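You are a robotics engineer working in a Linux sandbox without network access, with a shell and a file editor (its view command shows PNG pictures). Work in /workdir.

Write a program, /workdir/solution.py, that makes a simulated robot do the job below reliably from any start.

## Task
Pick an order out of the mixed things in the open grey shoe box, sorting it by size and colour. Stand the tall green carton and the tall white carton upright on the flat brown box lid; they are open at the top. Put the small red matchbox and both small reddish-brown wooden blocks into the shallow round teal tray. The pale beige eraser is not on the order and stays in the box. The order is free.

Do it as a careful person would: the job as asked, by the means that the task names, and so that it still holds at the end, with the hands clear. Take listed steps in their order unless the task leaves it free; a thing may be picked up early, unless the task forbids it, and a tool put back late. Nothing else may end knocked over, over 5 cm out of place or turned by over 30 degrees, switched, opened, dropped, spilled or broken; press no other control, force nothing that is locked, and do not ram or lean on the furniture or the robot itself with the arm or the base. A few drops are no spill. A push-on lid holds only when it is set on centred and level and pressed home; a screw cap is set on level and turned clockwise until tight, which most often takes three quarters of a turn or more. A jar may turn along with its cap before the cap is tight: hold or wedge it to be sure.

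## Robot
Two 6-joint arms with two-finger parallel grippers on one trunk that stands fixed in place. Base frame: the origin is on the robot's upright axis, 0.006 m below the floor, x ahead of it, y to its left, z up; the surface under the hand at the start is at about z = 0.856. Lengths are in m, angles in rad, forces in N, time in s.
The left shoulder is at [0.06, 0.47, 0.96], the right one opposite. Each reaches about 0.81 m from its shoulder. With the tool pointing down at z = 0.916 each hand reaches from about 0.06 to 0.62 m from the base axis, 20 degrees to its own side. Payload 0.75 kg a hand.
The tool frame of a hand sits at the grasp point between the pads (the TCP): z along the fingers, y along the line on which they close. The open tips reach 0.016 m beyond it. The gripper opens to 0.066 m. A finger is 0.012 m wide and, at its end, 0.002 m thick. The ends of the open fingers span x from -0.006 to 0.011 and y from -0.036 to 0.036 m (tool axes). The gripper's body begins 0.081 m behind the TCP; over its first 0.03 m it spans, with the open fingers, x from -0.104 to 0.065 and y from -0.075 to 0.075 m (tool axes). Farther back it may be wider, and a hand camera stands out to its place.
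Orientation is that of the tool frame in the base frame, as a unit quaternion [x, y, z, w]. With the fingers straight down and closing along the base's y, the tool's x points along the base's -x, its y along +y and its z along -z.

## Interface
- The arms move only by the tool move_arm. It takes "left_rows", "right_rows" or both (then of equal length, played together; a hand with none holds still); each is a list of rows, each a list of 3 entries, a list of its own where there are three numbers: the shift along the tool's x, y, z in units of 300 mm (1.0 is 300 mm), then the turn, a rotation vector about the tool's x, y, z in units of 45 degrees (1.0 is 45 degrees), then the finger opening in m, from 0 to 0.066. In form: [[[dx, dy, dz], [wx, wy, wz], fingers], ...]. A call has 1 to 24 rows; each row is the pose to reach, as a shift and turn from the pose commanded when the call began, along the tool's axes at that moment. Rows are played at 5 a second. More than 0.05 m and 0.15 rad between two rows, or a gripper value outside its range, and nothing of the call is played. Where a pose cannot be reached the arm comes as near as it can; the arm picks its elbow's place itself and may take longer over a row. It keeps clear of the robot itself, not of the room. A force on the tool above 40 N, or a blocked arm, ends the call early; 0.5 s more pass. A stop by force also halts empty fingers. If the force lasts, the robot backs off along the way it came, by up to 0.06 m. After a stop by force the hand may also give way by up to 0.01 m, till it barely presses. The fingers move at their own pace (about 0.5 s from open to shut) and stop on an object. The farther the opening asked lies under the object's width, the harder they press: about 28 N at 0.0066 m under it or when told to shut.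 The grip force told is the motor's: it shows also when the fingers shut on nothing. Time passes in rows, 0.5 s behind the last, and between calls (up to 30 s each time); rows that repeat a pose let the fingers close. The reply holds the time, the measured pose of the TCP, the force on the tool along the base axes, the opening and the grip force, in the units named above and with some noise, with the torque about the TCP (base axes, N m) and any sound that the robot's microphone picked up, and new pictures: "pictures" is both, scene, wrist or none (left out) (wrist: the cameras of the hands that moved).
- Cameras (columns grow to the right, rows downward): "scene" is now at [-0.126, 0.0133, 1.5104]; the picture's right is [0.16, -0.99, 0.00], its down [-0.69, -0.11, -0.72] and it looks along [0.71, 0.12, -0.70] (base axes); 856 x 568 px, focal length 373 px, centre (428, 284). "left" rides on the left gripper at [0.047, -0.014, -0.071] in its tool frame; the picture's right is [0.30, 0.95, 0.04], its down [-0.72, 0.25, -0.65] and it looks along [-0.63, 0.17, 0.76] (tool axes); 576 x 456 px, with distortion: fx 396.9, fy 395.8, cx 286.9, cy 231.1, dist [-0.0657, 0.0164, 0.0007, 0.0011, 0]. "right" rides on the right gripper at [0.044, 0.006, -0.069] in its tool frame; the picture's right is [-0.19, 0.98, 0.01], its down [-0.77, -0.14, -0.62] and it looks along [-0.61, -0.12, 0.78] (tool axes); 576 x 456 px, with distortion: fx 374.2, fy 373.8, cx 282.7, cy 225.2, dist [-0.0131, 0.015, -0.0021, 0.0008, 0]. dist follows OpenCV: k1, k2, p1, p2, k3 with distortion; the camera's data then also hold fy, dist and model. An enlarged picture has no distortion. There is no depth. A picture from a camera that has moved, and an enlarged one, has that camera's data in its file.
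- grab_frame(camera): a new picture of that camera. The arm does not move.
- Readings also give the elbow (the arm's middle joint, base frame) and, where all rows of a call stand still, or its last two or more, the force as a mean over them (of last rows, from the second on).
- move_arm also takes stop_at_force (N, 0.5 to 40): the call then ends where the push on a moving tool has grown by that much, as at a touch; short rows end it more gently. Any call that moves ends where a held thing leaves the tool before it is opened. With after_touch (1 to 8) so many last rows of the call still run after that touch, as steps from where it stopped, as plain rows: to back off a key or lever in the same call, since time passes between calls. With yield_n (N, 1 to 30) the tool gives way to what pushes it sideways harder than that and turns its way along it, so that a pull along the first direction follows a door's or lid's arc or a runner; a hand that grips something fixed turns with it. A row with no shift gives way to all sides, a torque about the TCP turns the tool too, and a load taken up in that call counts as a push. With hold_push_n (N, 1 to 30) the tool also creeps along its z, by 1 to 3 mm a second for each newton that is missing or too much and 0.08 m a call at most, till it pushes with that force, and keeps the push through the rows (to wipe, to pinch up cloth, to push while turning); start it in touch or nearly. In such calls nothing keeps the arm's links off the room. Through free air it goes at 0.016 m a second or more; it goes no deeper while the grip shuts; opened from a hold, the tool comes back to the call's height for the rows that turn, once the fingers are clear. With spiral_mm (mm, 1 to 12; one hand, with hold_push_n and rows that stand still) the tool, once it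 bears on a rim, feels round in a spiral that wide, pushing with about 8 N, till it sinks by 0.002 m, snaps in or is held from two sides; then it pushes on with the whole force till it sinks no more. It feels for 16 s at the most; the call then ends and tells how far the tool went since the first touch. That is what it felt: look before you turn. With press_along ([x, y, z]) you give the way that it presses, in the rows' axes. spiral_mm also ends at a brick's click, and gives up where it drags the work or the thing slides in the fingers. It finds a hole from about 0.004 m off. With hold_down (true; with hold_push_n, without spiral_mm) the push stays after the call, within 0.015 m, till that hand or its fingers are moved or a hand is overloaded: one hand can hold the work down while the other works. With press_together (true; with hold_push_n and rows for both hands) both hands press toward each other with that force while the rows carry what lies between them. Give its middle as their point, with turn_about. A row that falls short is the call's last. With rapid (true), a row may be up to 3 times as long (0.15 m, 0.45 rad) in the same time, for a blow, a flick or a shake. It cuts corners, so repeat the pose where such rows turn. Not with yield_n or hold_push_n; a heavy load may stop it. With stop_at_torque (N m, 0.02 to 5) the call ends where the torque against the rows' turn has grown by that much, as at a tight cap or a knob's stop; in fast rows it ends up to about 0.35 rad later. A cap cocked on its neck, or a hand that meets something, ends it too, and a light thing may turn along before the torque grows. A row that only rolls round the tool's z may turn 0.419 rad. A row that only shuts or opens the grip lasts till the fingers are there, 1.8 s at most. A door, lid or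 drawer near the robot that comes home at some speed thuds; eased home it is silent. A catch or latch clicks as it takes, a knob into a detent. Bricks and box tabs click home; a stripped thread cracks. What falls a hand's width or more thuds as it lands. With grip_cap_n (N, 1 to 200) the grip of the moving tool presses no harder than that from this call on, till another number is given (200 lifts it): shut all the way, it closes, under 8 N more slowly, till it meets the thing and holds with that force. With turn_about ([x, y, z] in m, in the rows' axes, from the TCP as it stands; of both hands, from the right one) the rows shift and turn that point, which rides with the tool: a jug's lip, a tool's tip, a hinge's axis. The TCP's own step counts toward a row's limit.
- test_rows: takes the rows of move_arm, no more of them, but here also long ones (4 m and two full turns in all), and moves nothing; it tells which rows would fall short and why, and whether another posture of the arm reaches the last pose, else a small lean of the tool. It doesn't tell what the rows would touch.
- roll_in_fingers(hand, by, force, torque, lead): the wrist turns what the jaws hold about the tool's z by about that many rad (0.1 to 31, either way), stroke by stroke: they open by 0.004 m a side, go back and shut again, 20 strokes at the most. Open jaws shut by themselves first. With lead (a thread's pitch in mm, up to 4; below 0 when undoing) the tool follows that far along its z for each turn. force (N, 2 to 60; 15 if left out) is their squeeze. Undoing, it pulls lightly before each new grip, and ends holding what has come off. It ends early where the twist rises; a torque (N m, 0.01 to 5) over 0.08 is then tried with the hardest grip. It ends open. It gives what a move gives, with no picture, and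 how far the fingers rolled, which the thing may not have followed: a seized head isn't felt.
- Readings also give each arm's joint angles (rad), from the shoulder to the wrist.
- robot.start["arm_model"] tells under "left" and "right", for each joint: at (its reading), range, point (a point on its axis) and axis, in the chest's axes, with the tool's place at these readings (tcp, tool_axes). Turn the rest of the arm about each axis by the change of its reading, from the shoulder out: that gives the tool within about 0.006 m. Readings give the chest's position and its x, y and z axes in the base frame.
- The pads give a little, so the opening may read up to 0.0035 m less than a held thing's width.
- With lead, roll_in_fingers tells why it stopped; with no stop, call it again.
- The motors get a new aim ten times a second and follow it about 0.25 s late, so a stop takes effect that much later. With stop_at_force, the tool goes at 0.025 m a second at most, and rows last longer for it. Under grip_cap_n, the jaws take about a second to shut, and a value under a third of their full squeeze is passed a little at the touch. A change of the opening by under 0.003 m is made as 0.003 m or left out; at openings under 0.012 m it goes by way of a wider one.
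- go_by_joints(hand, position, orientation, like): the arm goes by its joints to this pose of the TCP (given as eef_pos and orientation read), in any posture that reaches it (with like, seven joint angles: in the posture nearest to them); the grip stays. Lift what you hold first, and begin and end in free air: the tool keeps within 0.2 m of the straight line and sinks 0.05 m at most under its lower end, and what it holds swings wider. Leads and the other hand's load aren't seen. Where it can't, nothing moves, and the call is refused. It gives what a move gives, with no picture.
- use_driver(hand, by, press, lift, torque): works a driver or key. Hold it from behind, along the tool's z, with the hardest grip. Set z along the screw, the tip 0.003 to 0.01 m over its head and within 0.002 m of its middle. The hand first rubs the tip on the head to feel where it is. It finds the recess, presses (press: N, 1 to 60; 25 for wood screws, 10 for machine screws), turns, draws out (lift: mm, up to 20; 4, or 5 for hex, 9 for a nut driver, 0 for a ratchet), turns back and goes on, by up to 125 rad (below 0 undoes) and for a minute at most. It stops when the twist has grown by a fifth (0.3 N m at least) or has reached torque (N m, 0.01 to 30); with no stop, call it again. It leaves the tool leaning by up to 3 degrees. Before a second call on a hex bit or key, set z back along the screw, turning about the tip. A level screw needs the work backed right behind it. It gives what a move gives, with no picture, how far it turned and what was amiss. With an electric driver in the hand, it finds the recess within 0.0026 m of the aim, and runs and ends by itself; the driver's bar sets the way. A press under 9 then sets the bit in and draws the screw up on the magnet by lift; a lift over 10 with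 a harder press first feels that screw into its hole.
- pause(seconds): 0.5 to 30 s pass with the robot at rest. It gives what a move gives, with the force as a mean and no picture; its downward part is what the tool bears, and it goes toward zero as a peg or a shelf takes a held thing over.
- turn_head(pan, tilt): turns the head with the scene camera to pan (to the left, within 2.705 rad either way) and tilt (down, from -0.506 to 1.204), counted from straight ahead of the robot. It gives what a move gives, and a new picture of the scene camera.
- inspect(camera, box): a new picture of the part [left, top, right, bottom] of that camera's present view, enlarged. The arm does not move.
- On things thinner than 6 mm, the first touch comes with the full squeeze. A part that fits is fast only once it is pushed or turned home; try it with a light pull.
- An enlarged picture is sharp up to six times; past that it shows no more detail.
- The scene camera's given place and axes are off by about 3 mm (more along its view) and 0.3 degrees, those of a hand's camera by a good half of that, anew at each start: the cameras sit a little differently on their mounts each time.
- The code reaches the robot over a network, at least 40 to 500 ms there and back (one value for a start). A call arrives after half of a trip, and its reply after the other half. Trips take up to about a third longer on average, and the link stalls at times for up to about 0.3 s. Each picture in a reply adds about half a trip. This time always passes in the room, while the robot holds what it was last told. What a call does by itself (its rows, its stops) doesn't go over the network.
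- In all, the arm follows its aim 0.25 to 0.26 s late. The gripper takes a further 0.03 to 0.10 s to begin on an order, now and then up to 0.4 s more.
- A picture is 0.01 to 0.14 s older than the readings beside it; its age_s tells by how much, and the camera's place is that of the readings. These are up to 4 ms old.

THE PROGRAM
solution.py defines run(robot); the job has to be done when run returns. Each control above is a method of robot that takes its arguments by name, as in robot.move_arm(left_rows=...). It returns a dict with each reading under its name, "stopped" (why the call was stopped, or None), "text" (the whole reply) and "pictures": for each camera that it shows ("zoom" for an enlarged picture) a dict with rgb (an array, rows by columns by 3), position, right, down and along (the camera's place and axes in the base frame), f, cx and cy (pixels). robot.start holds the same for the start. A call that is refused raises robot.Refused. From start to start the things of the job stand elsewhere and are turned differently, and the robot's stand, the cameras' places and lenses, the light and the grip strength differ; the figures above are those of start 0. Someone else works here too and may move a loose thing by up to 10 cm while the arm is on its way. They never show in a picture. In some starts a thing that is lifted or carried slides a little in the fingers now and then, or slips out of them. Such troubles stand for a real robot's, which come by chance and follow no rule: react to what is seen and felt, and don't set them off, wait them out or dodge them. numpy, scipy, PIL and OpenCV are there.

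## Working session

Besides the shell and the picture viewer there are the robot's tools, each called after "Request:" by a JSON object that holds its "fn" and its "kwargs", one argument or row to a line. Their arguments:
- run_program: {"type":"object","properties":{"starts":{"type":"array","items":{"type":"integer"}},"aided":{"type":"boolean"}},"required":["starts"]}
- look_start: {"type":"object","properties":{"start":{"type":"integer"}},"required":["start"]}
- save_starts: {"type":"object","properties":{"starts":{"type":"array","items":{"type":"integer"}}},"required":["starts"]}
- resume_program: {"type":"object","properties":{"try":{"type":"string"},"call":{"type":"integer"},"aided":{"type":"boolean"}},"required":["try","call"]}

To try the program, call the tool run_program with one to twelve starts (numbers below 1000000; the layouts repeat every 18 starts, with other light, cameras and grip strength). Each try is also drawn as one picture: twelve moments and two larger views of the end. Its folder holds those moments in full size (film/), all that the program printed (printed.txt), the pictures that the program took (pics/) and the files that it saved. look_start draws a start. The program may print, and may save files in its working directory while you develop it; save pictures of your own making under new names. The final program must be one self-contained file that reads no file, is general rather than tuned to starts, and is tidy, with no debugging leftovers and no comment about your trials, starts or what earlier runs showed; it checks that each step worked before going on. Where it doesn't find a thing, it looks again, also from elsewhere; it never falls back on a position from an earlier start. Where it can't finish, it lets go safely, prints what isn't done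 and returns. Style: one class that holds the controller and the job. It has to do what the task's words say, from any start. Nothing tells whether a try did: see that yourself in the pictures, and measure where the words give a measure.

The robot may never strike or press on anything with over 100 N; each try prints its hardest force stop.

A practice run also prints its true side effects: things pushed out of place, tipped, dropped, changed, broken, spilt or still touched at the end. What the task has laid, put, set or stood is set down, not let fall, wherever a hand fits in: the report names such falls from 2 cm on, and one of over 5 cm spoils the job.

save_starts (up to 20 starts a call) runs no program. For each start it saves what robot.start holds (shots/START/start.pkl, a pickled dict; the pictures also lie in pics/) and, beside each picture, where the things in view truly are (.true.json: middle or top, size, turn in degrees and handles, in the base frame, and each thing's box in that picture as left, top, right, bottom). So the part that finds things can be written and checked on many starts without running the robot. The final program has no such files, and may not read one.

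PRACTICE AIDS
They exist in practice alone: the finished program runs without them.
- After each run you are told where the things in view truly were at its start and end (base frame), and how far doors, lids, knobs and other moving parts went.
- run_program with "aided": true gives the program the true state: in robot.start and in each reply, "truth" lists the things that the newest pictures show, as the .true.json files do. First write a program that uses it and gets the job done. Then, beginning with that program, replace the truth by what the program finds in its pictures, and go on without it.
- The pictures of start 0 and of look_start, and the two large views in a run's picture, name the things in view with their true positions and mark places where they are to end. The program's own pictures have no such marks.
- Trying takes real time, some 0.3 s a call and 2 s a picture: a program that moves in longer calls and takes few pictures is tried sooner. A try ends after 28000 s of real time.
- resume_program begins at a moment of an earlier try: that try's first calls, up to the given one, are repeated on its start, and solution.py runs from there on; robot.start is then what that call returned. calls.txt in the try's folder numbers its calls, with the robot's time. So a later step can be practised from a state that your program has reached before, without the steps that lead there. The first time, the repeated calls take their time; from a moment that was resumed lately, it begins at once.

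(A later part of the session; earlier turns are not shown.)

Request:
{"fn": "run_program", "kwargs": {
  "starts": [5004,5005,5006,5007,5008,5009,5010,5011,5012]
}}

```text
start 5004: the program ran to its end; ended at 400 s after 183 calls; force stops 0; side effects: none; picture: runs/030_start5004/film.png
truly, at the start (base frame, m): pasta box middle [0.447, 0.14, 0.949], turned 8.0 degrees; box lid middle [0.448, 0.361, 0.874], turned -94.0 degrees; fragrant rice box middle [0.437, 0.067, 0.947], turned -176.0 degrees; matchbox middle [0.439, -0.022, 0.867], turned -76.0 degrees; teal lid top [0.433, -0.334, 0.86], turned -173.0 degrees; cedar block middle [0.509, -0.015, 0.869], turned 140.0 degrees; cedar block middle [0.384, -0.011, 0.869], turned 89.0 degrees; shoe box middle [0.432, 0.027, 0.916], turned -94.0 degrees; suede eraser middle [0.469, -0.096, 0.87], turned -94.0 degrees; tub lid middle [0.433, -0.334, 0.866], turned -173.0 degrees
truly, at the end (base frame, m): pasta box middle [0.452, 0.419, 0.98], turned 24.0 degrees; box lid middle [0.449, 0.361, 0.873], turned -94.0 degrees; fragrant rice box middle [0.449, 0.306, 0.978], turned -161.0 degrees; matchbox middle [0.477, -0.33, 0.867], turned -46.0 degrees; teal lid top [0.435, -0.334, 0.86], turned -173.0 degrees; cedar block middle [0.412, -0.302, 0.87], turned 100.0 degrees; cedar block middle [0.415, -0.369, 0.87], turned 88.0 degrees; tub lid middle [0.435, -0.334, 0.866], turned -173.0 degrees; serving spoon middle [0.607, -0.348, 0.922], turned -92.0 degrees; mesh scourer middle [0.609, -0.474, 0.901]; steel bowl middle [0.689, -0.379, 0.982], turned -94.0 degrees
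truly, parts that move: right table drawer slides from 0 (shut) to 320 (open) mm: 0 at the start, 0 to 0 on the way, 0 at the end; shoe tongue turns from 0 (shut) to 60 (open) degrees: -1.1 at the start, -1.1 to 0.1 on the way, -1.1 at the end; left table drawer slides from 0 (shut) to 320 (open) mm: 0 at the start, 0 to 0 on the way, 0 at the end; right eyelet flap turns from 0 (shut) to 95 (open) degrees: -0.4 at the start, -0.4 to -0.4 on the way, -0.4 at the end; shoe tongue turns from 0 (shut) to 60 (open) degrees: -1.1 at the start, -1.1 to -1.1 on the way, -1.1 at the end; shoe tongue turns from 0 (shut) to 60 (open) degrees: -0.3 at the start, -0.3 to -0.3 on the way, -0.3 at the end; shoe tongue turns from 0 (shut) to 60 (open) degrees: 0.1 at the start, 0.1 to 0.1 on the way, 0.1 at the end; shoe tongue turns from 0 (shut) to 60 (open) degrees: 0 at the start, 0 to 0 on the way, 0 at the end
The order is complete.

start 5005: the program ran to its end; ended at 691 s after 265 calls; force stops 0; side effects: pantry pasta box tipped; pantry pasta box on the floor; picture: runs/030_start5005/film.png
truly, at the start (base frame, m): pasta box middle [0.376, 0.097, 0.945], turned -8.0 degrees; box lid middle [0.378, 0.311, 0.869], turned -94.0 degrees; fragrant rice box middle [0.36, 0.012, 0.946], turned 3.0 degrees; matchbox middle [0.431, -0.054, 0.862], turned -145.0 degrees; teal lid top [0.362, -0.369, 0.855], turned -19.0 degrees; cedar block middle [0.375, -0.068, 0.866], turned 91.0 degrees; cedar block middle [0.307, -0.075, 0.866], turned 81.0 degrees; shoe box middle [0.361, -0.026, 0.912], turned -93.0 degrees; suede eraser middle [0.399, -0.149, 0.865], turned -93.0 degrees; tub lid middle [0.362, -0.369, 0.862], turned -19.0 degrees; left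 table drawer middle [0.431, 0.148, 0.751], slid to 0.0 (shut 0.0, open 0.32); left sneaker's shoelace middle [0.627, 0.038, 0.88]; lace end middle [0.641, -0.121, 0.908]; shoe tongue middle [0.667, -0.103, 0.945], turned to -1.1 degrees (shut 0.0, open 60.0); drinking glass middle [0.626, -0.31, 0.906], turned -93.0 degrees; serving spoon middle [0.539, -0.399, 0.918], turned -91.0 degrees
truly, at the end (base frame, m): pasta box middle [0.535, 1.089, 0.094], turned -150.0 degrees; box lid middle [0.378, 0.312, 0.869], turned -94.0 degrees; fragrant rice box middle [0.388, 0.377, 0.977], turned 3.0 degrees; matchbox middle [0.345, -0.397, 0.862], turned -96.0 degrees; teal lid top [0.363, -0.368, 0.855], turned -19.0 degrees; cedar block middle [0.403, -0.367, 0.866], turned 76.0 degrees; cedar block middle [0.339, -0.332, 0.866], turned 82.0 degrees; serving spoon middle [0.539, -0.399, 0.918], turned -91.0 degrees; tub lid middle [0.363, -0.368, 0.862], turned -19.0 degrees; steel bowl middle [0.621, -0.43, 0.977], turned -93.0 degrees; mesh scourer middle [0.541, -0.525, 0.897]; plastic salad plate middle [0.687, -0.476, 0.967], turned -93.0 degrees; wooden stirring paddle middle [0.627, -0.359, 0.917], turned -93.0 degrees; drinking glass middle [0.626, -0.31, 0.906], turned -93.0 degrees; plastic dinner plate middle [0.715, -0.478, 0.98], turned -93.0 degrees; right table drawer middle [0.395, -0.453, 0.751], slid to 0.0 (shut 0.0, open 0.32)
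truly, parts that move: left table drawer slides from 0 (shut) to 320 (open) mm: 0 at the start, 0 to 0 on the way, 0 at the end; shoe tongue turns from 0 (shut) to 60 (open) degrees: -1.1 at the start, -1.1 to 0.1 on the way, -1.1 at the end; right table drawer slides from 0 (shut) to 320 (open) mm: 0 at the start, 0 to 0 on the way, 0 at the end; left eyelet flap turns from 0 (shut) to 95 (open) degrees: -0.6 at the start, -0.6 to -0.6 on the way, -0.6 at the end; right eyelet flap turns from 0 (shut) to 95 (open) degrees: -0.4 at the start, -0.4 to -0.4 on the way, -0.4 at the end
Setback: no carton is found that a hand can take to the lid
Setback: no carton is found that a hand can take to the lid
Setback: no carton is found that a hand can take to the lid
Setback: no carton is found that a hand can take to the lid
Setback: no carton is found that a hand can take to the lid
Setback: no carton is found that a hand can take to the lid
Setback: no carton is found that a hand can take to the lid
Setback: no carton is found that a hand can take to the lid
Setback: no carton is found that a hand can take to the lid
Setback: no carton is found that a hand can take to the lid
Not done: the green carton is not seen on the lid.

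start 5006: the program ran to its end; ended at 565 s after 220 calls; force stops 0; side effects: none; picture: runs/030_start5006/film.png
truly, at the start (base frame, m): pasta box middle [0.363, -0.01, 0.936], turned 175.0 degrees; box lid middle [0.351, 0.206, 0.859], turned -87.0 degrees; fragrant rice box middle [0.376, -0.092, 0.935], turned -178.0 degrees; matchbox middle [0.377, -0.19, 0.852], turned -63.0 degrees; teal lid top [0.38, -0.483, 0.845], turned -68.0 degrees; cedar block middle [0.444, -0.174, 0.855], turned 94.0 degrees; cedar block middle [0.318, -0.171, 0.855], turned 92.0 degrees; shoe box middle [0.371, -0.129, 0.901], turned -87.0 degrees; suede eraser middle [0.422, -0.247, 0.855], turned -87.0 degrees; left table drawer middle [0.422, 0.052, 0.74], slid to 0.0 (shut 0.0, open 0.32); tub lid middle [0.38, -0.483, 0.851], turned -68.0 degrees; lace end middle [0.659, -0.194, 0.897]; shoe tongue middle [0.683, -0.174, 0.934], turned to -1.1 degrees (shut 0.0, open 60.0); left sneaker's shoelace middle [0.633, -0.025, 0.869]; lace end middle [0.701, -0.134, 0.894]; drinking glass middle [0.664, -0.383, 0.896], turned -87.0 degrees
truly, at the end (base frame, m): pasta box middle [0.354, 0.26, 0.967], turned 175.0 degrees; box lid middle [0.352, 0.206, 0.859], turned -87.0 degrees; fragrant rice box middle [0.352, 0.148, 0.966], turned -178.0 degrees; matchbox middle [0.422, -0.48, 0.852], turned -53.0 degrees; teal lid top [0.381, -0.483, 0.845], turned -68.0 degrees; cedar block middle [0.361, -0.449, 0.855], turned 34.0 degrees; cedar block middle [0.36, -0.52, 0.855], turned 121.0 degrees; tub lid middle [0.381, -0.483, 0.851], turned -68.0 degrees; serving spoon middle [0.586, -0.481, 0.907], turned -85.0 degrees; steel bowl middle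 [0.671, -0.504, 0.967], turned -87.0 degrees; suede eraser middle [0.415, -0.251, 0.855], turned -88.0 degrees; mesh scourer middle [0.602, -0.606, 0.886]; drinking glass middle [0.664, -0.383, 0.896], turned -87.0 degrees; wooden stirring paddle middle [0.67, -0.432, 0.907], turned -87.0 degrees
truly, parts that move: left table drawer slides from 0 (shut) to 320 (open) mm: 0 at the start, 0 to 0 on the way, 0 at the end; shoe tongue turns from 0 (shut) to 60 (open) degrees: -1.1 at the start, -1.1 to 0.1 on the way, -1.1 at the end; right eyelet flap turns from 0 (shut) to 95 (open) degrees: -0.4 at the start, -0.4 to -0.4 on the way, -0.4 at the end; shoe tongue turns from 0 (shut) to 60 (open) degrees: 0.1 at the start, 0.1 to 0.1 on the way, 0.1 at the end; shoe tongue turns from 0 (shut) to 60 (open) degrees: 0 at the start, 0 to 0 on the way, 0 at the end; shoe tongue turns from 0 (shut) to 60 (open) degrees: -1.1 at the start, -1.1 to -1.1 on the way, -1.1 at the end; shoe tongue turns from 0 (shut) to 60 (open) degrees: -0.2 at the start, -0.2 to -0.2 on the way, -0.2 at the end; shoe tongue turns from 0 (shut) to 60 (open) degrees: -1.1 at the start, -1.1 to -1.1 on the way, -1.1 at the end
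Setback: the matchbox has moved
The order is complete.

start 5007: the program ran to its end; ended at 496 s after 218 calls; force stops 0; side effects: none; picture: runs/030_start5007/film.png
truly, at the start (base frame, m): pasta box middle [0.373, -0.012, 0.962], turned 167.0 degrees; box lid middle [0.397, 0.206, 0.875], turned -95.0 degrees; fragrant rice box middle [0.363, -0.098, 0.947], turned 165.0 degrees; matchbox middle [0.381, -0.192, 0.868], turned -11.0 degrees; teal lid top [0.338, -0.46, 0.861], turned -51.0 degrees; cedar block middle [0.445, -0.167, 0.87], turned -83.0 degrees; cedar block middle [0.316, -0.175, 0.87], turned -105.0 degrees; shoe box middle [0.374, -0.131, 0.917], turned -93.0 degrees; suede eraser middle [0.412, -0.253, 0.871], turned -93.0 degrees; tub lid middle [0.338, -0.46, 0.867], turned -51.0 degrees; left table drawer middle [0.442, 0.044, 0.757], slid to 0.0 (shut 0.0, open 0.32); lace end middle [0.654, -0.225, 0.913]; shoe tongue middle [0.68, -0.206, 0.951], turned to -1.1 degrees (shut 0.0, open 60.0); left sneaker's shoelace middle [0.654, -0.06, 0.885]; drinking glass middle [0.64, -0.413, 0.912], turned -93.0 degrees; lace end middle [0.702, -0.169, 0.91]
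truly, at the end (base frame, m): pasta box middle [0.402, 0.263, 0.993], turned 167.0 degrees; box lid middle [0.397, 0.206, 0.875], turned -95.0 degrees; fragrant rice box middle [0.39, 0.146, 0.978], turned 180.0 degrees; matchbox middle [0.387, -0.465, 0.868], turned -26.0 degrees; teal lid top [0.341, -0.461, 0.861], turned -51.0 degrees; cedar block middle [0.322, -0.504, 0.87], turned -142.0 degrees; cedar block middle [0.321, -0.43, 0.87], turned -119.0 degrees; tub lid middle [0.341, -0.461, 0.867], turned -51.0 degrees; serving spoon middle [0.553, -0.503, 0.923], turned -91.0 degrees; steel bowl middle [0.635, -0.534, 0.983], turned -93.0 degrees; suede eraser middle [0.412, -0.256, 0.871], turned -93.0 degrees; table spoon middle [0.569, -0.485, 0.88], turned -94.0 degrees; mesh scourer middle [0.556, -0.629, 0.902]; fork middle [0.581, -0.479, 0.879], turned 88.0 degrees; drinking glass middle [0.64, -0.413, 0.912], turned -93.0 degrees; wooden stirring paddle middle [0.641, -0.462, 0.923], turned -93.0 degrees
truly, parts that move: left table drawer slides from 0 (shut) to 320 (open) mm: 0 at the start, 0 to 0 on the way, 0 at the end; shoe tongue turns from 0 (shut) to 60 (open) degrees: -1.1 at the start, -1.1 to 0.1 on the way, -1.1 at the end; right table drawer slides from 0 (shut) to 320 (open) mm: 0 at the start, 0 to 0 on the way, 0 at the end; shoe tongue turns from 0 (shut) to 60 (open) degrees: -1.1 at the start, -1.1 to -1.1 on the way, -1.1 at the end; shoe tongue turns from 0 (shut) to 60 (open) degrees: -1.1 at the start, -1.1 to -1.1 on the way, -1.1 at the end; right eyelet flap turns from 0 (shut) to 95 (open) degrees: -0.4 at the start, -0.4 to -0.4 on the way, -0.4 at the end; shoe tongue turns from 0 (shut) to 60 (open) degrees: -0.3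 at the start, -0.3 to -0.3 on the way, -0.3 at the end; left eyelet flap turns from 0 (shut) to 95 (open) degrees: -0.5 at the start, -0.5 to -0.5 on the way, -0.5 at the end
The order is complete.

start 5008: the program ran to its end; ended at 516 s after 221 calls; force stops 0; side effects: none; picture: runs/030_start5008/film.png
truly, at the start (base frame, m): pasta box middle [0.386, 0.029, 0.943], turned -166.0 degrees; box lid middle [0.377, 0.257, 0.86], turned -89.0 degrees; fragrant rice box middle [0.391, -0.041, 0.933], turned 15.0 degrees; matchbox middle [0.33, -0.124, 0.853], turned 146.0 degrees; teal lid top [0.362, -0.378, 0.846], turned 166.0 degrees; cedar block middle [0.448, -0.128, 0.855], turned 41.0 degrees; cedar block middle [0.394, -0.117, 0.855], turned -94.0 degrees; shoe box middle [0.389, -0.078, 0.902], turned -89.0 degrees; suede eraser middle [0.436, -0.197, 0.856], turned -89.0 degrees; tub lid middle [0.362, -0.378, 0.852], turned 166.0 degrees; left table drawer middle [0.444, 0.102, 0.742], slid to 0.0 (shut 0.0, open 0.32); left sneaker's shoelace middle [0.644, 0.017, 0.87]; lace end middle [0.675, -0.15, 0.898]; shoe tongue middle [0.7, -0.13, 0.935], turned to -1.1 degrees (shut 0.0, open 60.0)
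truly, at the end (base frame, m): pasta box middle [0.375, 0.312, 0.974], turned -167.0 degrees; box lid middle [0.377, 0.257, 0.86], turned -89.0 degrees; fragrant rice box middle [0.379, 0.2, 0.964], turned 15.0 degrees; matchbox middle [0.341, -0.412, 0.853], turned 101.0 degrees; teal lid top [0.365, -0.376, 0.846], turned 165.0 degrees; cedar block middle [0.344, -0.335, 0.855], turned 77.0 degrees; cedar block middle [0.4, -0.379, 0.855], turned -108.0 degrees; tub lid middle [0.365, -0.376, 0.852], turned 165.0 degrees; serving spoon middle [0.595, -0.435, 0.908], turned -87.0 degrees; steel bowl middle [0.679, -0.46, 0.968], turned -89.0 degrees; mesh scourer middle [0.608, -0.561, 0.887]; suede eraser middle [0.436, -0.207, 0.856], turned -88.0 degrees
truly, parts that move: left table drawer slides from 0 (shut) to 320 (open) mm: 0 at the start, 0 to 0 on the way, 0 at the end; shoe tongue turns from 0 (shut) to 60 (open) degrees: -1.1 at the start, -1.1 to 0.1 on the way, -1.1 at the end; right eyelet flap turns from 0 (shut) to 95 (open) degrees: -0.4 at the start, -0.4 to -0.4 on the way, -0.4 at the end; shoe tongue turns from 0 (shut) to 60 (open) degrees: -1.1 at the start, -1.1 to -1.1 on the way, -1.1 at the end; shoe tongue turns from 0 (shut) to 60 (open) degrees: -0.3 at the start, -0.3 to -0.3 on the way, -0.3 at the end; shoe tongue turns from 0 (shut) to 60 (open) degrees: -1.1 at the start, -1.1 to -1.1 on the way, -1.1 at the end; left eyelet flap turns from 0 (shut) to 95 (open) degrees: -0.5 at the start, -0.5 to -0.5 on the way, -0.5 at the end; right table drawer slides from 0 (shut) to 320 (open) mm: 0 at the start, 0 to 0 on the way, 0 at the end
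The order is complete.

start 5009: the program ran to its end; ended at 417 s after 179 calls; force stops 0; side effects: none; picture: runs/030_start5009/film.png
truly, at the start (base frame, m): pasta box middle [0.361, 0.084, 0.934], turned -175.0 degrees; box lid middle [0.338, 0.301, 0.859], turned -85.0 degrees; fragrant rice box middle [0.376, -0.001, 0.933], turned 5.0 degrees; matchbox middle [0.445, -0.082, 0.852], turned -138.0 degrees; teal lid top [0.376, -0.363, 0.845], turned 32.0 degrees; cedar block middle [0.326, -0.097, 0.855], turned 118.0 degrees; cedar block middle [0.379, -0.075, 0.855], turned 75.0 degrees; shoe box middle [0.37, -0.036, 0.902], turned -85.0 degrees; suede eraser middle [0.425, -0.152, 0.855], turned -85.0 degrees; tub lid middle [0.376, -0.363, 0.852], turned 32.0 degrees; left table drawer middle [0.415, 0.146, 0.741], slid to 0.0 (shut 0.0, open 0.32); left sneaker's shoelace middle [0.614, 0.073, 0.87]; lace end middle [0.661, -0.091, 0.898]; shoe tongue middle [0.684, -0.07, 0.935], turned to -1.1 degrees (shut 0.0, open 60.0)
truly, at the end (base frame, m): pasta box middle [0.33, 0.354, 0.965], turned -175.0 degrees; box lid middle [0.339, 0.301, 0.859], turned -85.0 degrees; fragrant rice box middle [0.346, 0.242, 0.964], turned 4.0 degrees; matchbox middle [0.365, -0.335, 0.852], turned -117.0 degrees; teal lid top [0.379, -0.361, 0.845], turned 32.0 degrees; cedar block middle [0.362, -0.406, 0.855], turned 133.0 degrees; cedar block middle [0.428, -0.37, 0.855], turned 90.0 degrees; tub lid middle [0.379, -0.361, 0.852], turned 32.0 degrees; serving spoon middle [0.598, -0.381, 0.908], turned -83.0 degrees; mesh scourer middle [0.619, -0.505, 0.887]; steel bowl middle [0.684, -0.4, 0.968], turned -85.0 degrees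; table spoon middle [0.612, -0.361, 0.865], turned -86.0 degrees; shoe tongue middle [0.706, 0.452, 0.968], turned to 0.1 degrees (shut 0.0, open 60.0); lace end middle [0.672, 0.471, 0.914]; lace end middle [0.679, 0.425, 0.913]
truly, parts that move: left table drawer slides from 0 (shut) to 320 (open) mm: 0 at the start, 0 to 0 on the way, 0 at the end; shoe tongue turns from 0 (shut) to 60 (open) degrees: -1.1 at the start, -1.1 to 0.1 on the way, 0.1 at the end; shoe tongue turns from 0 (shut) to 60 (open) degrees: 0.1 at the start, 0.1 to 0.1 on the way, 0.1 at the end; shoe tongue turns from 0 (shut) to 60 (open) degrees: -1.1 at the start, -1.1 to -1.1 on the way, -1.1 at the end; right eyelet flap turns from 0 (shut) to 95 (open) degrees: -0.4 at the start, -0.4 to -0.4 on the way, -0.4 at the end; shoe tongue turns from 0 (shut) to 60 (open) degrees: 0 at the start, 0 to 0 on the way, 0 at the end; left eyelet flap turns from 0 (shut) to 95 (open) degrees: -0.6 at the start, -0.6 to -0.6 on the way, -0.6 at the end; shoe tongue turns from 0 (shut) to 60 (open) degrees: -0.3 at the start, -0.3 to -0.3 on the way, -0.3 at the end
The order is complete.

start 5010: the program ran to its end; ended at 485 s after 218 calls; force stops 0; side effects: none; picture: runs/030_start5010/film.png
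truly, at the start (base frame, m): pasta box middle [0.368, 0.021, 0.944], turned -168.0 degrees; box lid middle [0.344, 0.24, 0.869], turned -84.0 degrees; fragrant rice box middle [0.388, -0.057, 0.935], turned -172.0 degrees; matchbox middle [0.334, -0.138, 0.862], turned 96.0 degrees; teal lid top [0.437, -0.455, 0.855], turned -5.0 degrees; cedar block middle [0.46, -0.113, 0.866], turned -80.0 degrees; cedar block middle [0.393, -0.131, 0.866], turned 156.0 degrees; shoe box middle [0.384, -0.092, 0.912], turned -84.0 degrees; suede eraser middle [0.442, -0.207, 0.865], turned -84.0 degrees; left table drawer middle [0.424, 0.091, 0.751], slid to 0.0 (shut 0.0, open 0.32); tub lid middle [0.437, -0.455, 0.862], turned -5.0 degrees; left sneaker's shoelace middle [0.633, 0.032, 0.88]; lace end middle [0.676, -0.14, 0.908]; shoe tongue middle [0.698, -0.118, 0.945], turned to -1.1 degrees (shut 0.0, open 60.0)
truly, at the end (base frame, m): pasta box middle [0.339, 0.297, 0.975], turned -169.0 degrees; box lid middle [0.344, 0.24, 0.869], turned -84.0 degrees; fragrant rice box middle [0.353, 0.186, 0.966], turned -172.0 degrees; matchbox middle [0.42, -0.423, 0.862], turned 36.0 degrees; teal lid top [0.439, -0.455, 0.855], turned -5.0 degrees; cedar block middle [0.422, -0.492, 0.866], turned -79.0 degrees; cedar block middle [0.481, -0.455, 0.866], turned 155.0 degrees; tub lid middle [0.439, -0.455, 0.862], turned -5.0 degrees; serving spoon middle [0.621, -0.431, 0.918], turned -82.0 degrees; steel bowl middle [0.707, -0.448, 0.978], turned -84.0 degrees; suede eraser middle [0.443, -0.208, 0.865], turned -84.0 degrees; mesh scourer middle [0.644, -0.555, 0.897]; table spoon middle [0.634, -0.411, 0.875], turned -85.0 degrees; lace end middle [0.673, 0.422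, 0.924]; shoe tongue middle [0.707, 0.404, 0.978], turned to 0.1 degrees (shut 0.0, open 60.0); fork middle [0.644, -0.402, 0.873], turned 97.0 degrees
truly, parts that move: left table drawer slides from 0 (shut) to 320 (open) mm: 0 at the start, 0 to 0 on the way, 0 at the end; shoe tongue turns from 0 (shut) to 60 (open) degrees: -1.1 at the start, -1.1 to 0.1 on the way, 0.1 at the end; shoe tongue turns from 0 (shut) to 60 (open) degrees: 0.1 at the start, 0.1 to 0.1 on the way, 0.1 at the end; shoe tongue turns from 0 (shut) to 60 (open) degrees: -1.1 at the start, -1.1 to -1.1 on the way, -1.1 at the end; right eyelet flap turns from 0 (shut) to 95 (open) degrees: -0.4 at the start, -0.4 to -0.4 on the way, -0.4 at the end; shoe tongue turns from 0 (shut) to 60 (open) degrees: 0 at the start, 0 to 0 on the way, 0 at the end; left eyelet flap turns from 0 (shut) to 95 (open) degrees: -0.5 at the start, -0.5 to -0.5 on the way, -0.5 at the end; shoe tongue turns from 0 (shut) to 60 (open) degrees: -0.3 at the start, -0.3 to -0.3 on the way, -0.3 at the end
The order is complete.

start 5011: the program ran to its end; ended at 495 s after 220 calls; force stops 0; side effects: none; picture: runs/030_start5011/film.png
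truly, at the start (base frame, m): pasta box middle [0.339, 0.015, 0.961], turned 174.0 degrees; box lid middle [0.343, 0.237, 0.872], turned -93.0 degrees; fragrant rice box middle [0.346, -0.071, 0.946], turned -179.0 degrees; matchbox middle [0.34, -0.131, 0.866], turned 179.0 degrees; teal lid top [0.358, -0.432, 0.858], turned -167.0 degrees; cedar block middle [0.407, -0.153, 0.868], turned 107.0 degrees; cedar block middle [0.284, -0.154, 0.868], turned 97.0 degrees; suede eraser middle [0.377, -0.226, 0.868], turned -91.0 degrees; shoe box middle [0.336, -0.105, 0.915], turned -91.0 degrees; tub lid middle [0.358, -0.432, 0.865], turned -167.0 degrees; lace end middle [0.618, -0.19, 0.911]; shoe tongue middle [0.644, -0.172, 0.948], turned to -1.1 degrees (shut 0.0, open 60.0); drinking glass middle [0.61, -0.379, 0.909], turned -92.0 degrees; serving spoon middle [0.525, -0.472, 0.921], turned -89.0 degrees; left table drawer middle [0.399, 0.071, 0.754], slid to 0.0 (shut 0.0, open 0.32); wooden stirring paddle middle [0.612, -0.428, 0.92], turned -91.0 degrees
truly, at the end (base frame, m): pasta box middle [0.35, 0.294, 0.992], turned 174.0 degrees; box lid middle [0.344, 0.237, 0.872], turned -93.0 degrees; fragrant rice box middle [0.343, 0.181, 0.977], turned 180.0 degrees; matchbox middle [0.402, -0.424, 0.866], turned 149.0 degrees; teal lid top [0.359, -0.431, 0.858], turned -167.0 degrees; cedar block middle [0.34, -0.461, 0.868], turned 137.0 degrees; cedar block middle [0.338, -0.389, 0.868], turned 68.0 degrees; serving spoon middle [0.525, -0.472, 0.921], turned -89.0 degrees; tub lid middle [0.359, -0.431, 0.865], turned -167.0 degrees; steel bowl middle [0.609, -0.5, 0.981], turned -91.0 degrees; mesh scourer middle [0.533, -0.598, 0.9]; wooden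 stirring paddle middle [0.612, -0.428, 0.92], turned -91.0 degrees; drinking glass middle [0.61, -0.379, 0.909], turned -92.0 degrees; suede eraser middle [0.378, -0.23, 0.868], turned -92.0 degrees; plastic salad plate middle [0.677, -0.544, 0.97], turned -91.0 degrees; plastic dinner plate middle [0.705, -0.544, 0.983], turned -91.0 degrees
truly, parts that move: shoe tongue turns from 0 (shut) to 60 (open) degrees: -1.1 at the start, -1.1 to 0.1 on the way, -1.1 at the end; left table drawer slides from 0 (shut) to 320 (open) mm: 0 at the start, 0 to 0 on the way, 0 at the end; shoe tongue turns from 0 (shut) to 60 (open) degrees: -1.1 at the start, -1.1 to -1.1 on the way, -1.1 at the end; right eyelet flap turns from 0 (shut) to 95 (open) degrees: -0.4 at the start, -0.4 to -0.4 on the way, -0.4 at the end; shoe tongue turns from 0 (shut) to 60 (open) degrees: -0.3 at the start, -0.3 to -0.3 on the way, -0.3 at the end; shoe tongue turns from 0 (shut) to 60 (open) degrees: -1.1 at the start, -1.1 to -1.1 on the way, -1.1 at the end; left eyelet flap turns from 0 (shut) to 95 (open) degrees: -0.6 at the start, -0.6 to -0.6 on the way, -0.6 at the end; right table drawer slides from 0 (shut) to 320 (open) mm: 0 at the start, 0 to 0 on the way, 0 at the end
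The order is complete.

start 5012: the program ran to its end; ended at 384 s after 181 calls; force stops 0; side effects: none; picture: runs/030_start5012/film.png
truly, at the start (base frame, m): pasta box middle [0.42, 0.125, 0.952], turned -13.0 degrees; box lid middle [0.442, 0.354, 0.864], turned -94.0 degrees; fragrant rice box middle [0.414, 0.048, 0.929], turned 160.0 degrees; matchbox middle [0.355, -0.018, 0.857], turned 78.0 degrees; teal lid top [0.397, -0.364, 0.85], turned -175.0 degrees; cedar block middle [0.412, -0.036, 0.86], turned -158.0 degrees; cedar block middle [0.484, -0.017, 0.86], turned 123.0 degrees; shoe box middle [0.41, 0.01, 0.906], turned -96.0 degrees; suede eraser middle [0.443, -0.114, 0.86], turned -96.0 degrees; tub lid middle [0.397, -0.364, 0.857], turned -175.0 degrees
truly, at the end (base frame, m): pasta box middle [0.448, 0.409, 0.983], turned 17.0 degrees; box lid middle [0.443, 0.354, 0.864], turned -94.0 degrees; fragrant rice box middle [0.439, 0.268, 0.959], turned 175.0 degrees; matchbox middle [0.379, -0.334, 0.857], turned 78.0 degrees; teal lid top [0.4, -0.364, 0.85], turned -175.0 degrees; cedar block middle [0.441, -0.367, 0.86], turned -128.0 degrees; cedar block middle [0.383, -0.405, 0.86], turned 152.0 degrees; serving spoon middle [0.573, -0.369, 0.913], turned -94.0 degrees; tub lid middle [0.4, -0.364, 0.857], turned -175.0 degrees; mesh scourer middle [0.571, -0.495, 0.891]; steel bowl middle [0.654, -0.403, 0.972], turned -96.0 degrees; plastic salad plate middle [0.718, -0.452, 0.962], turned -96.0 degrees; right table drawer middle [0.427, -0.417, 0.746], slid to 0.0 (shut 0.0, open 0.32)
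truly, parts that move: right table drawer slides from 0 (shut) to 320 (open) mm: 0 at the start, 0 to 0 on the way, 0 at the end; shoe tongue turns from 0 (shut) to 60 (open) degrees: -1.1 at the start, -1.1 to 0.1 on the way, -1.1 at the end; left table drawer slides from 0 (shut) to 320 (open) mm: 0 at the start, 0 to 0 on the way, 0 at the end; left eyelet flap turns from 0 (shut) to 95 (open) degrees: -0.6 at the start, -0.6 to -0.6 on the way, -0.6 at the end; right eyelet flap turns from 0 (shut) to 95 (open) degrees: -0.4 at the start, -0.4 to -0.4 on the way, -0.4 at the end; shoe tongue turns from 0 (shut) to 60 (open) degrees: -1.1 at the start, -1.1 to -1.1 on the way, -1.1 at the end; shoe tongue turns from 0 (shut) to 60 (open) degrees: -1.1 at the start, -1.1 to -1.1 on the way, -1.1 at the end
The order is complete.
```

```bash
cd /workdir && ls runs | tail -15 && ls runs/030_start5005 && cat runs/030_start5005/printed.txt && cat runs/030_start5005/calls.txt | cut -c1-220 | head -150
```

```text
028_start4022
028_start4031
029_start3002
029_start3005
029_start3006
029_start3016
030_start5004
030_start5005
030_start5006
030_start5007
030_start5008
030_start5009
030_start5010
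030_start5011
030_start5012
calls.txt
film
film.png
pics
printed.txt
solution.py
Setback: no carton is found that a hand can take to the lid
Setback: no carton is found that a hand can take to the lid
Setback: no carton is found that a hand can take to the lid
Setback: no carton is found that a hand can take to the lid
Setback: no carton is found that a hand can take to the lid
Setback: no carton is found that a hand can take to the lid
Setback: no carton is found that a hand can take to the lid
Setback: no carton is found that a hand can take to the lid
Setback: no carton is found that a hand can take to the lid
Setback: no carton is found that a hand can take to the lid
Not done: the green carton is not seen on the lid.
1 1.2 s go_by_joints
2 3.5 s move_arm
3 7.9 s move_arm
4 8.9 s go_by_joints
5 9.9 s go_by_joints
6 12.2 s move_arm
7 16.4 s move_arm
8 17.4 s go_by_joints
9 18.8 s turn_head
10 19.9 s inspect
11 21.3 s inspect
12 22.3 s inspect
13 24.0 s inspect
14 28.8 s move_arm
15 30.0 s move_arm
16 33.2 s move_arm
17 34.5 s move_arm
18 43.6 s move_arm
19 48.2 s move_arm
20 52.8 s move_arm
21 54.0 s move_arm
22 56.8 s move_arm
23 58.6 s move_arm
24 60.4 s move_arm
25 62.2 s move_arm
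26 64.0 s move_arm
27 65.9 s move_arm
28 67.8 s move_arm
29 70.3 s move_arm
30 73.3 s move_arm
31 77.9 s move_arm
32 78.3 s inspect
33 81.5 s move_arm
34 81.8 s inspect
35 84.2 s move_arm
36 85.8 s move_arm
37 87.4 s move_arm
38 89.2 s move_arm
39 91.1 s move_arm
40 93.1 s move_arm
41 94.7 s move_arm
42 96.1 s move_arm
43 99.0 s move_arm
44 103.2 s move_arm
45 107.5 s move_arm
46 111.7 s move_arm
47 112.8 s go_by_joints
48 113.1 s inspect
49 120.5 s move_arm
50 124.8 s move_arm
51 129.0 s move_arm
52 130.2 s move_arm
53 132.9 s move_arm
54 134.7 s move_arm
55 136.5 s move_arm
56 138.4 s move_arm
57 140.2 s move_arm
58 142.0 s move_arm
59 144.4 s move_arm
60 146.8 s move_arm
61 150.1 s move_arm
62 154.4 s move_arm
63 154.7 s inspect
64 157.8 s move_arm
65 159.4 s move_arm
66 162.2 s move_arm
67 162.5 s inspect
68 166.8 s move_arm
69 167.1 s inspect
70 170.2 s move_arm
71 171.9 s move_arm
72 173.5 s move_arm
73 175.1 s move_arm
74 176.7 s move_arm
75 178.6 s move_arm
76 180.2 s move_arm
77 181.6 s move_arm
78 184.4 s move_arm
79 188.6 s move_arm
80 192.8 s move_arm
81 197.1 s move_arm
82 198.1 s go_by_joints
83 198.4 s inspect
84 203.9 s move_arm
85 205.1 s move_arm
86 209.5 s move_arm
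87 210.8 s move_arm
88 216.9 s move_arm
89 217.9 s go_by_joints
90 218.3 s inspect
91 224.0 s move_arm
92 225.2 s move_arm
93 229.5 s move_arm
94 230.8 s move_arm
95 236.7 s move_arm
96 237.8 s go_by_joints
97 238.1 s inspect
98 243.6 s move_arm
99 244.9 s move_arm
100 249.2 s move_arm
101 250.4 s move_arm
102 256.4 s move_arm
103 257.4 s go_by_joints
104 257.7 s inspect
105 263.3 s move_arm
106 264.5 s move_arm
107 268.9 s move_arm
108 270.1 s move_arm
109 276.1 s move_arm
110 277.2 s go_by_joints
111 277.5 s inspect
112 283.0 s move_arm
113 284.3 s move_arm
114 288.6 s move_arm
115 289.8 s move_arm
116 295.8 s move_arm
117 296.8 s go_by_joints
118 297.1 s inspect
119 300.0 s inspect
120 305.6 s move_arm
121 306.9 s move_arm
122 309.9 s move_arm
123 311.1 s move_arm
124 313.7 s move_arm
125 314.9 s move_arm
126 329.3 s move_arm
127 333.9 s move_arm
128 338.3 s move_arm
129 339.5 s move_arm
130 341.8 s move_arm
131 343.4 s move_arm
132 345.0 s move_arm
133 346.6 s move_arm
134 348.2 s move_arm
135 349.8 s move_arm
136 352.3 s move_arm
137 354.7 s move_arm
138 357.3 s move_arm
139 361.3 s move_arm
140 361.6 s inspect
141 366.7 s move_arm
142 367.0 s inspect
143 371.8 s move_arm
144 373.4 s move_arm
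145 375.0 s move_arm
146 376.6 s move_arm
147 378.2 s move_arm
148 379.9 s move_arm
149 381.5 s move_arm
150 383.1 s move_arm
```

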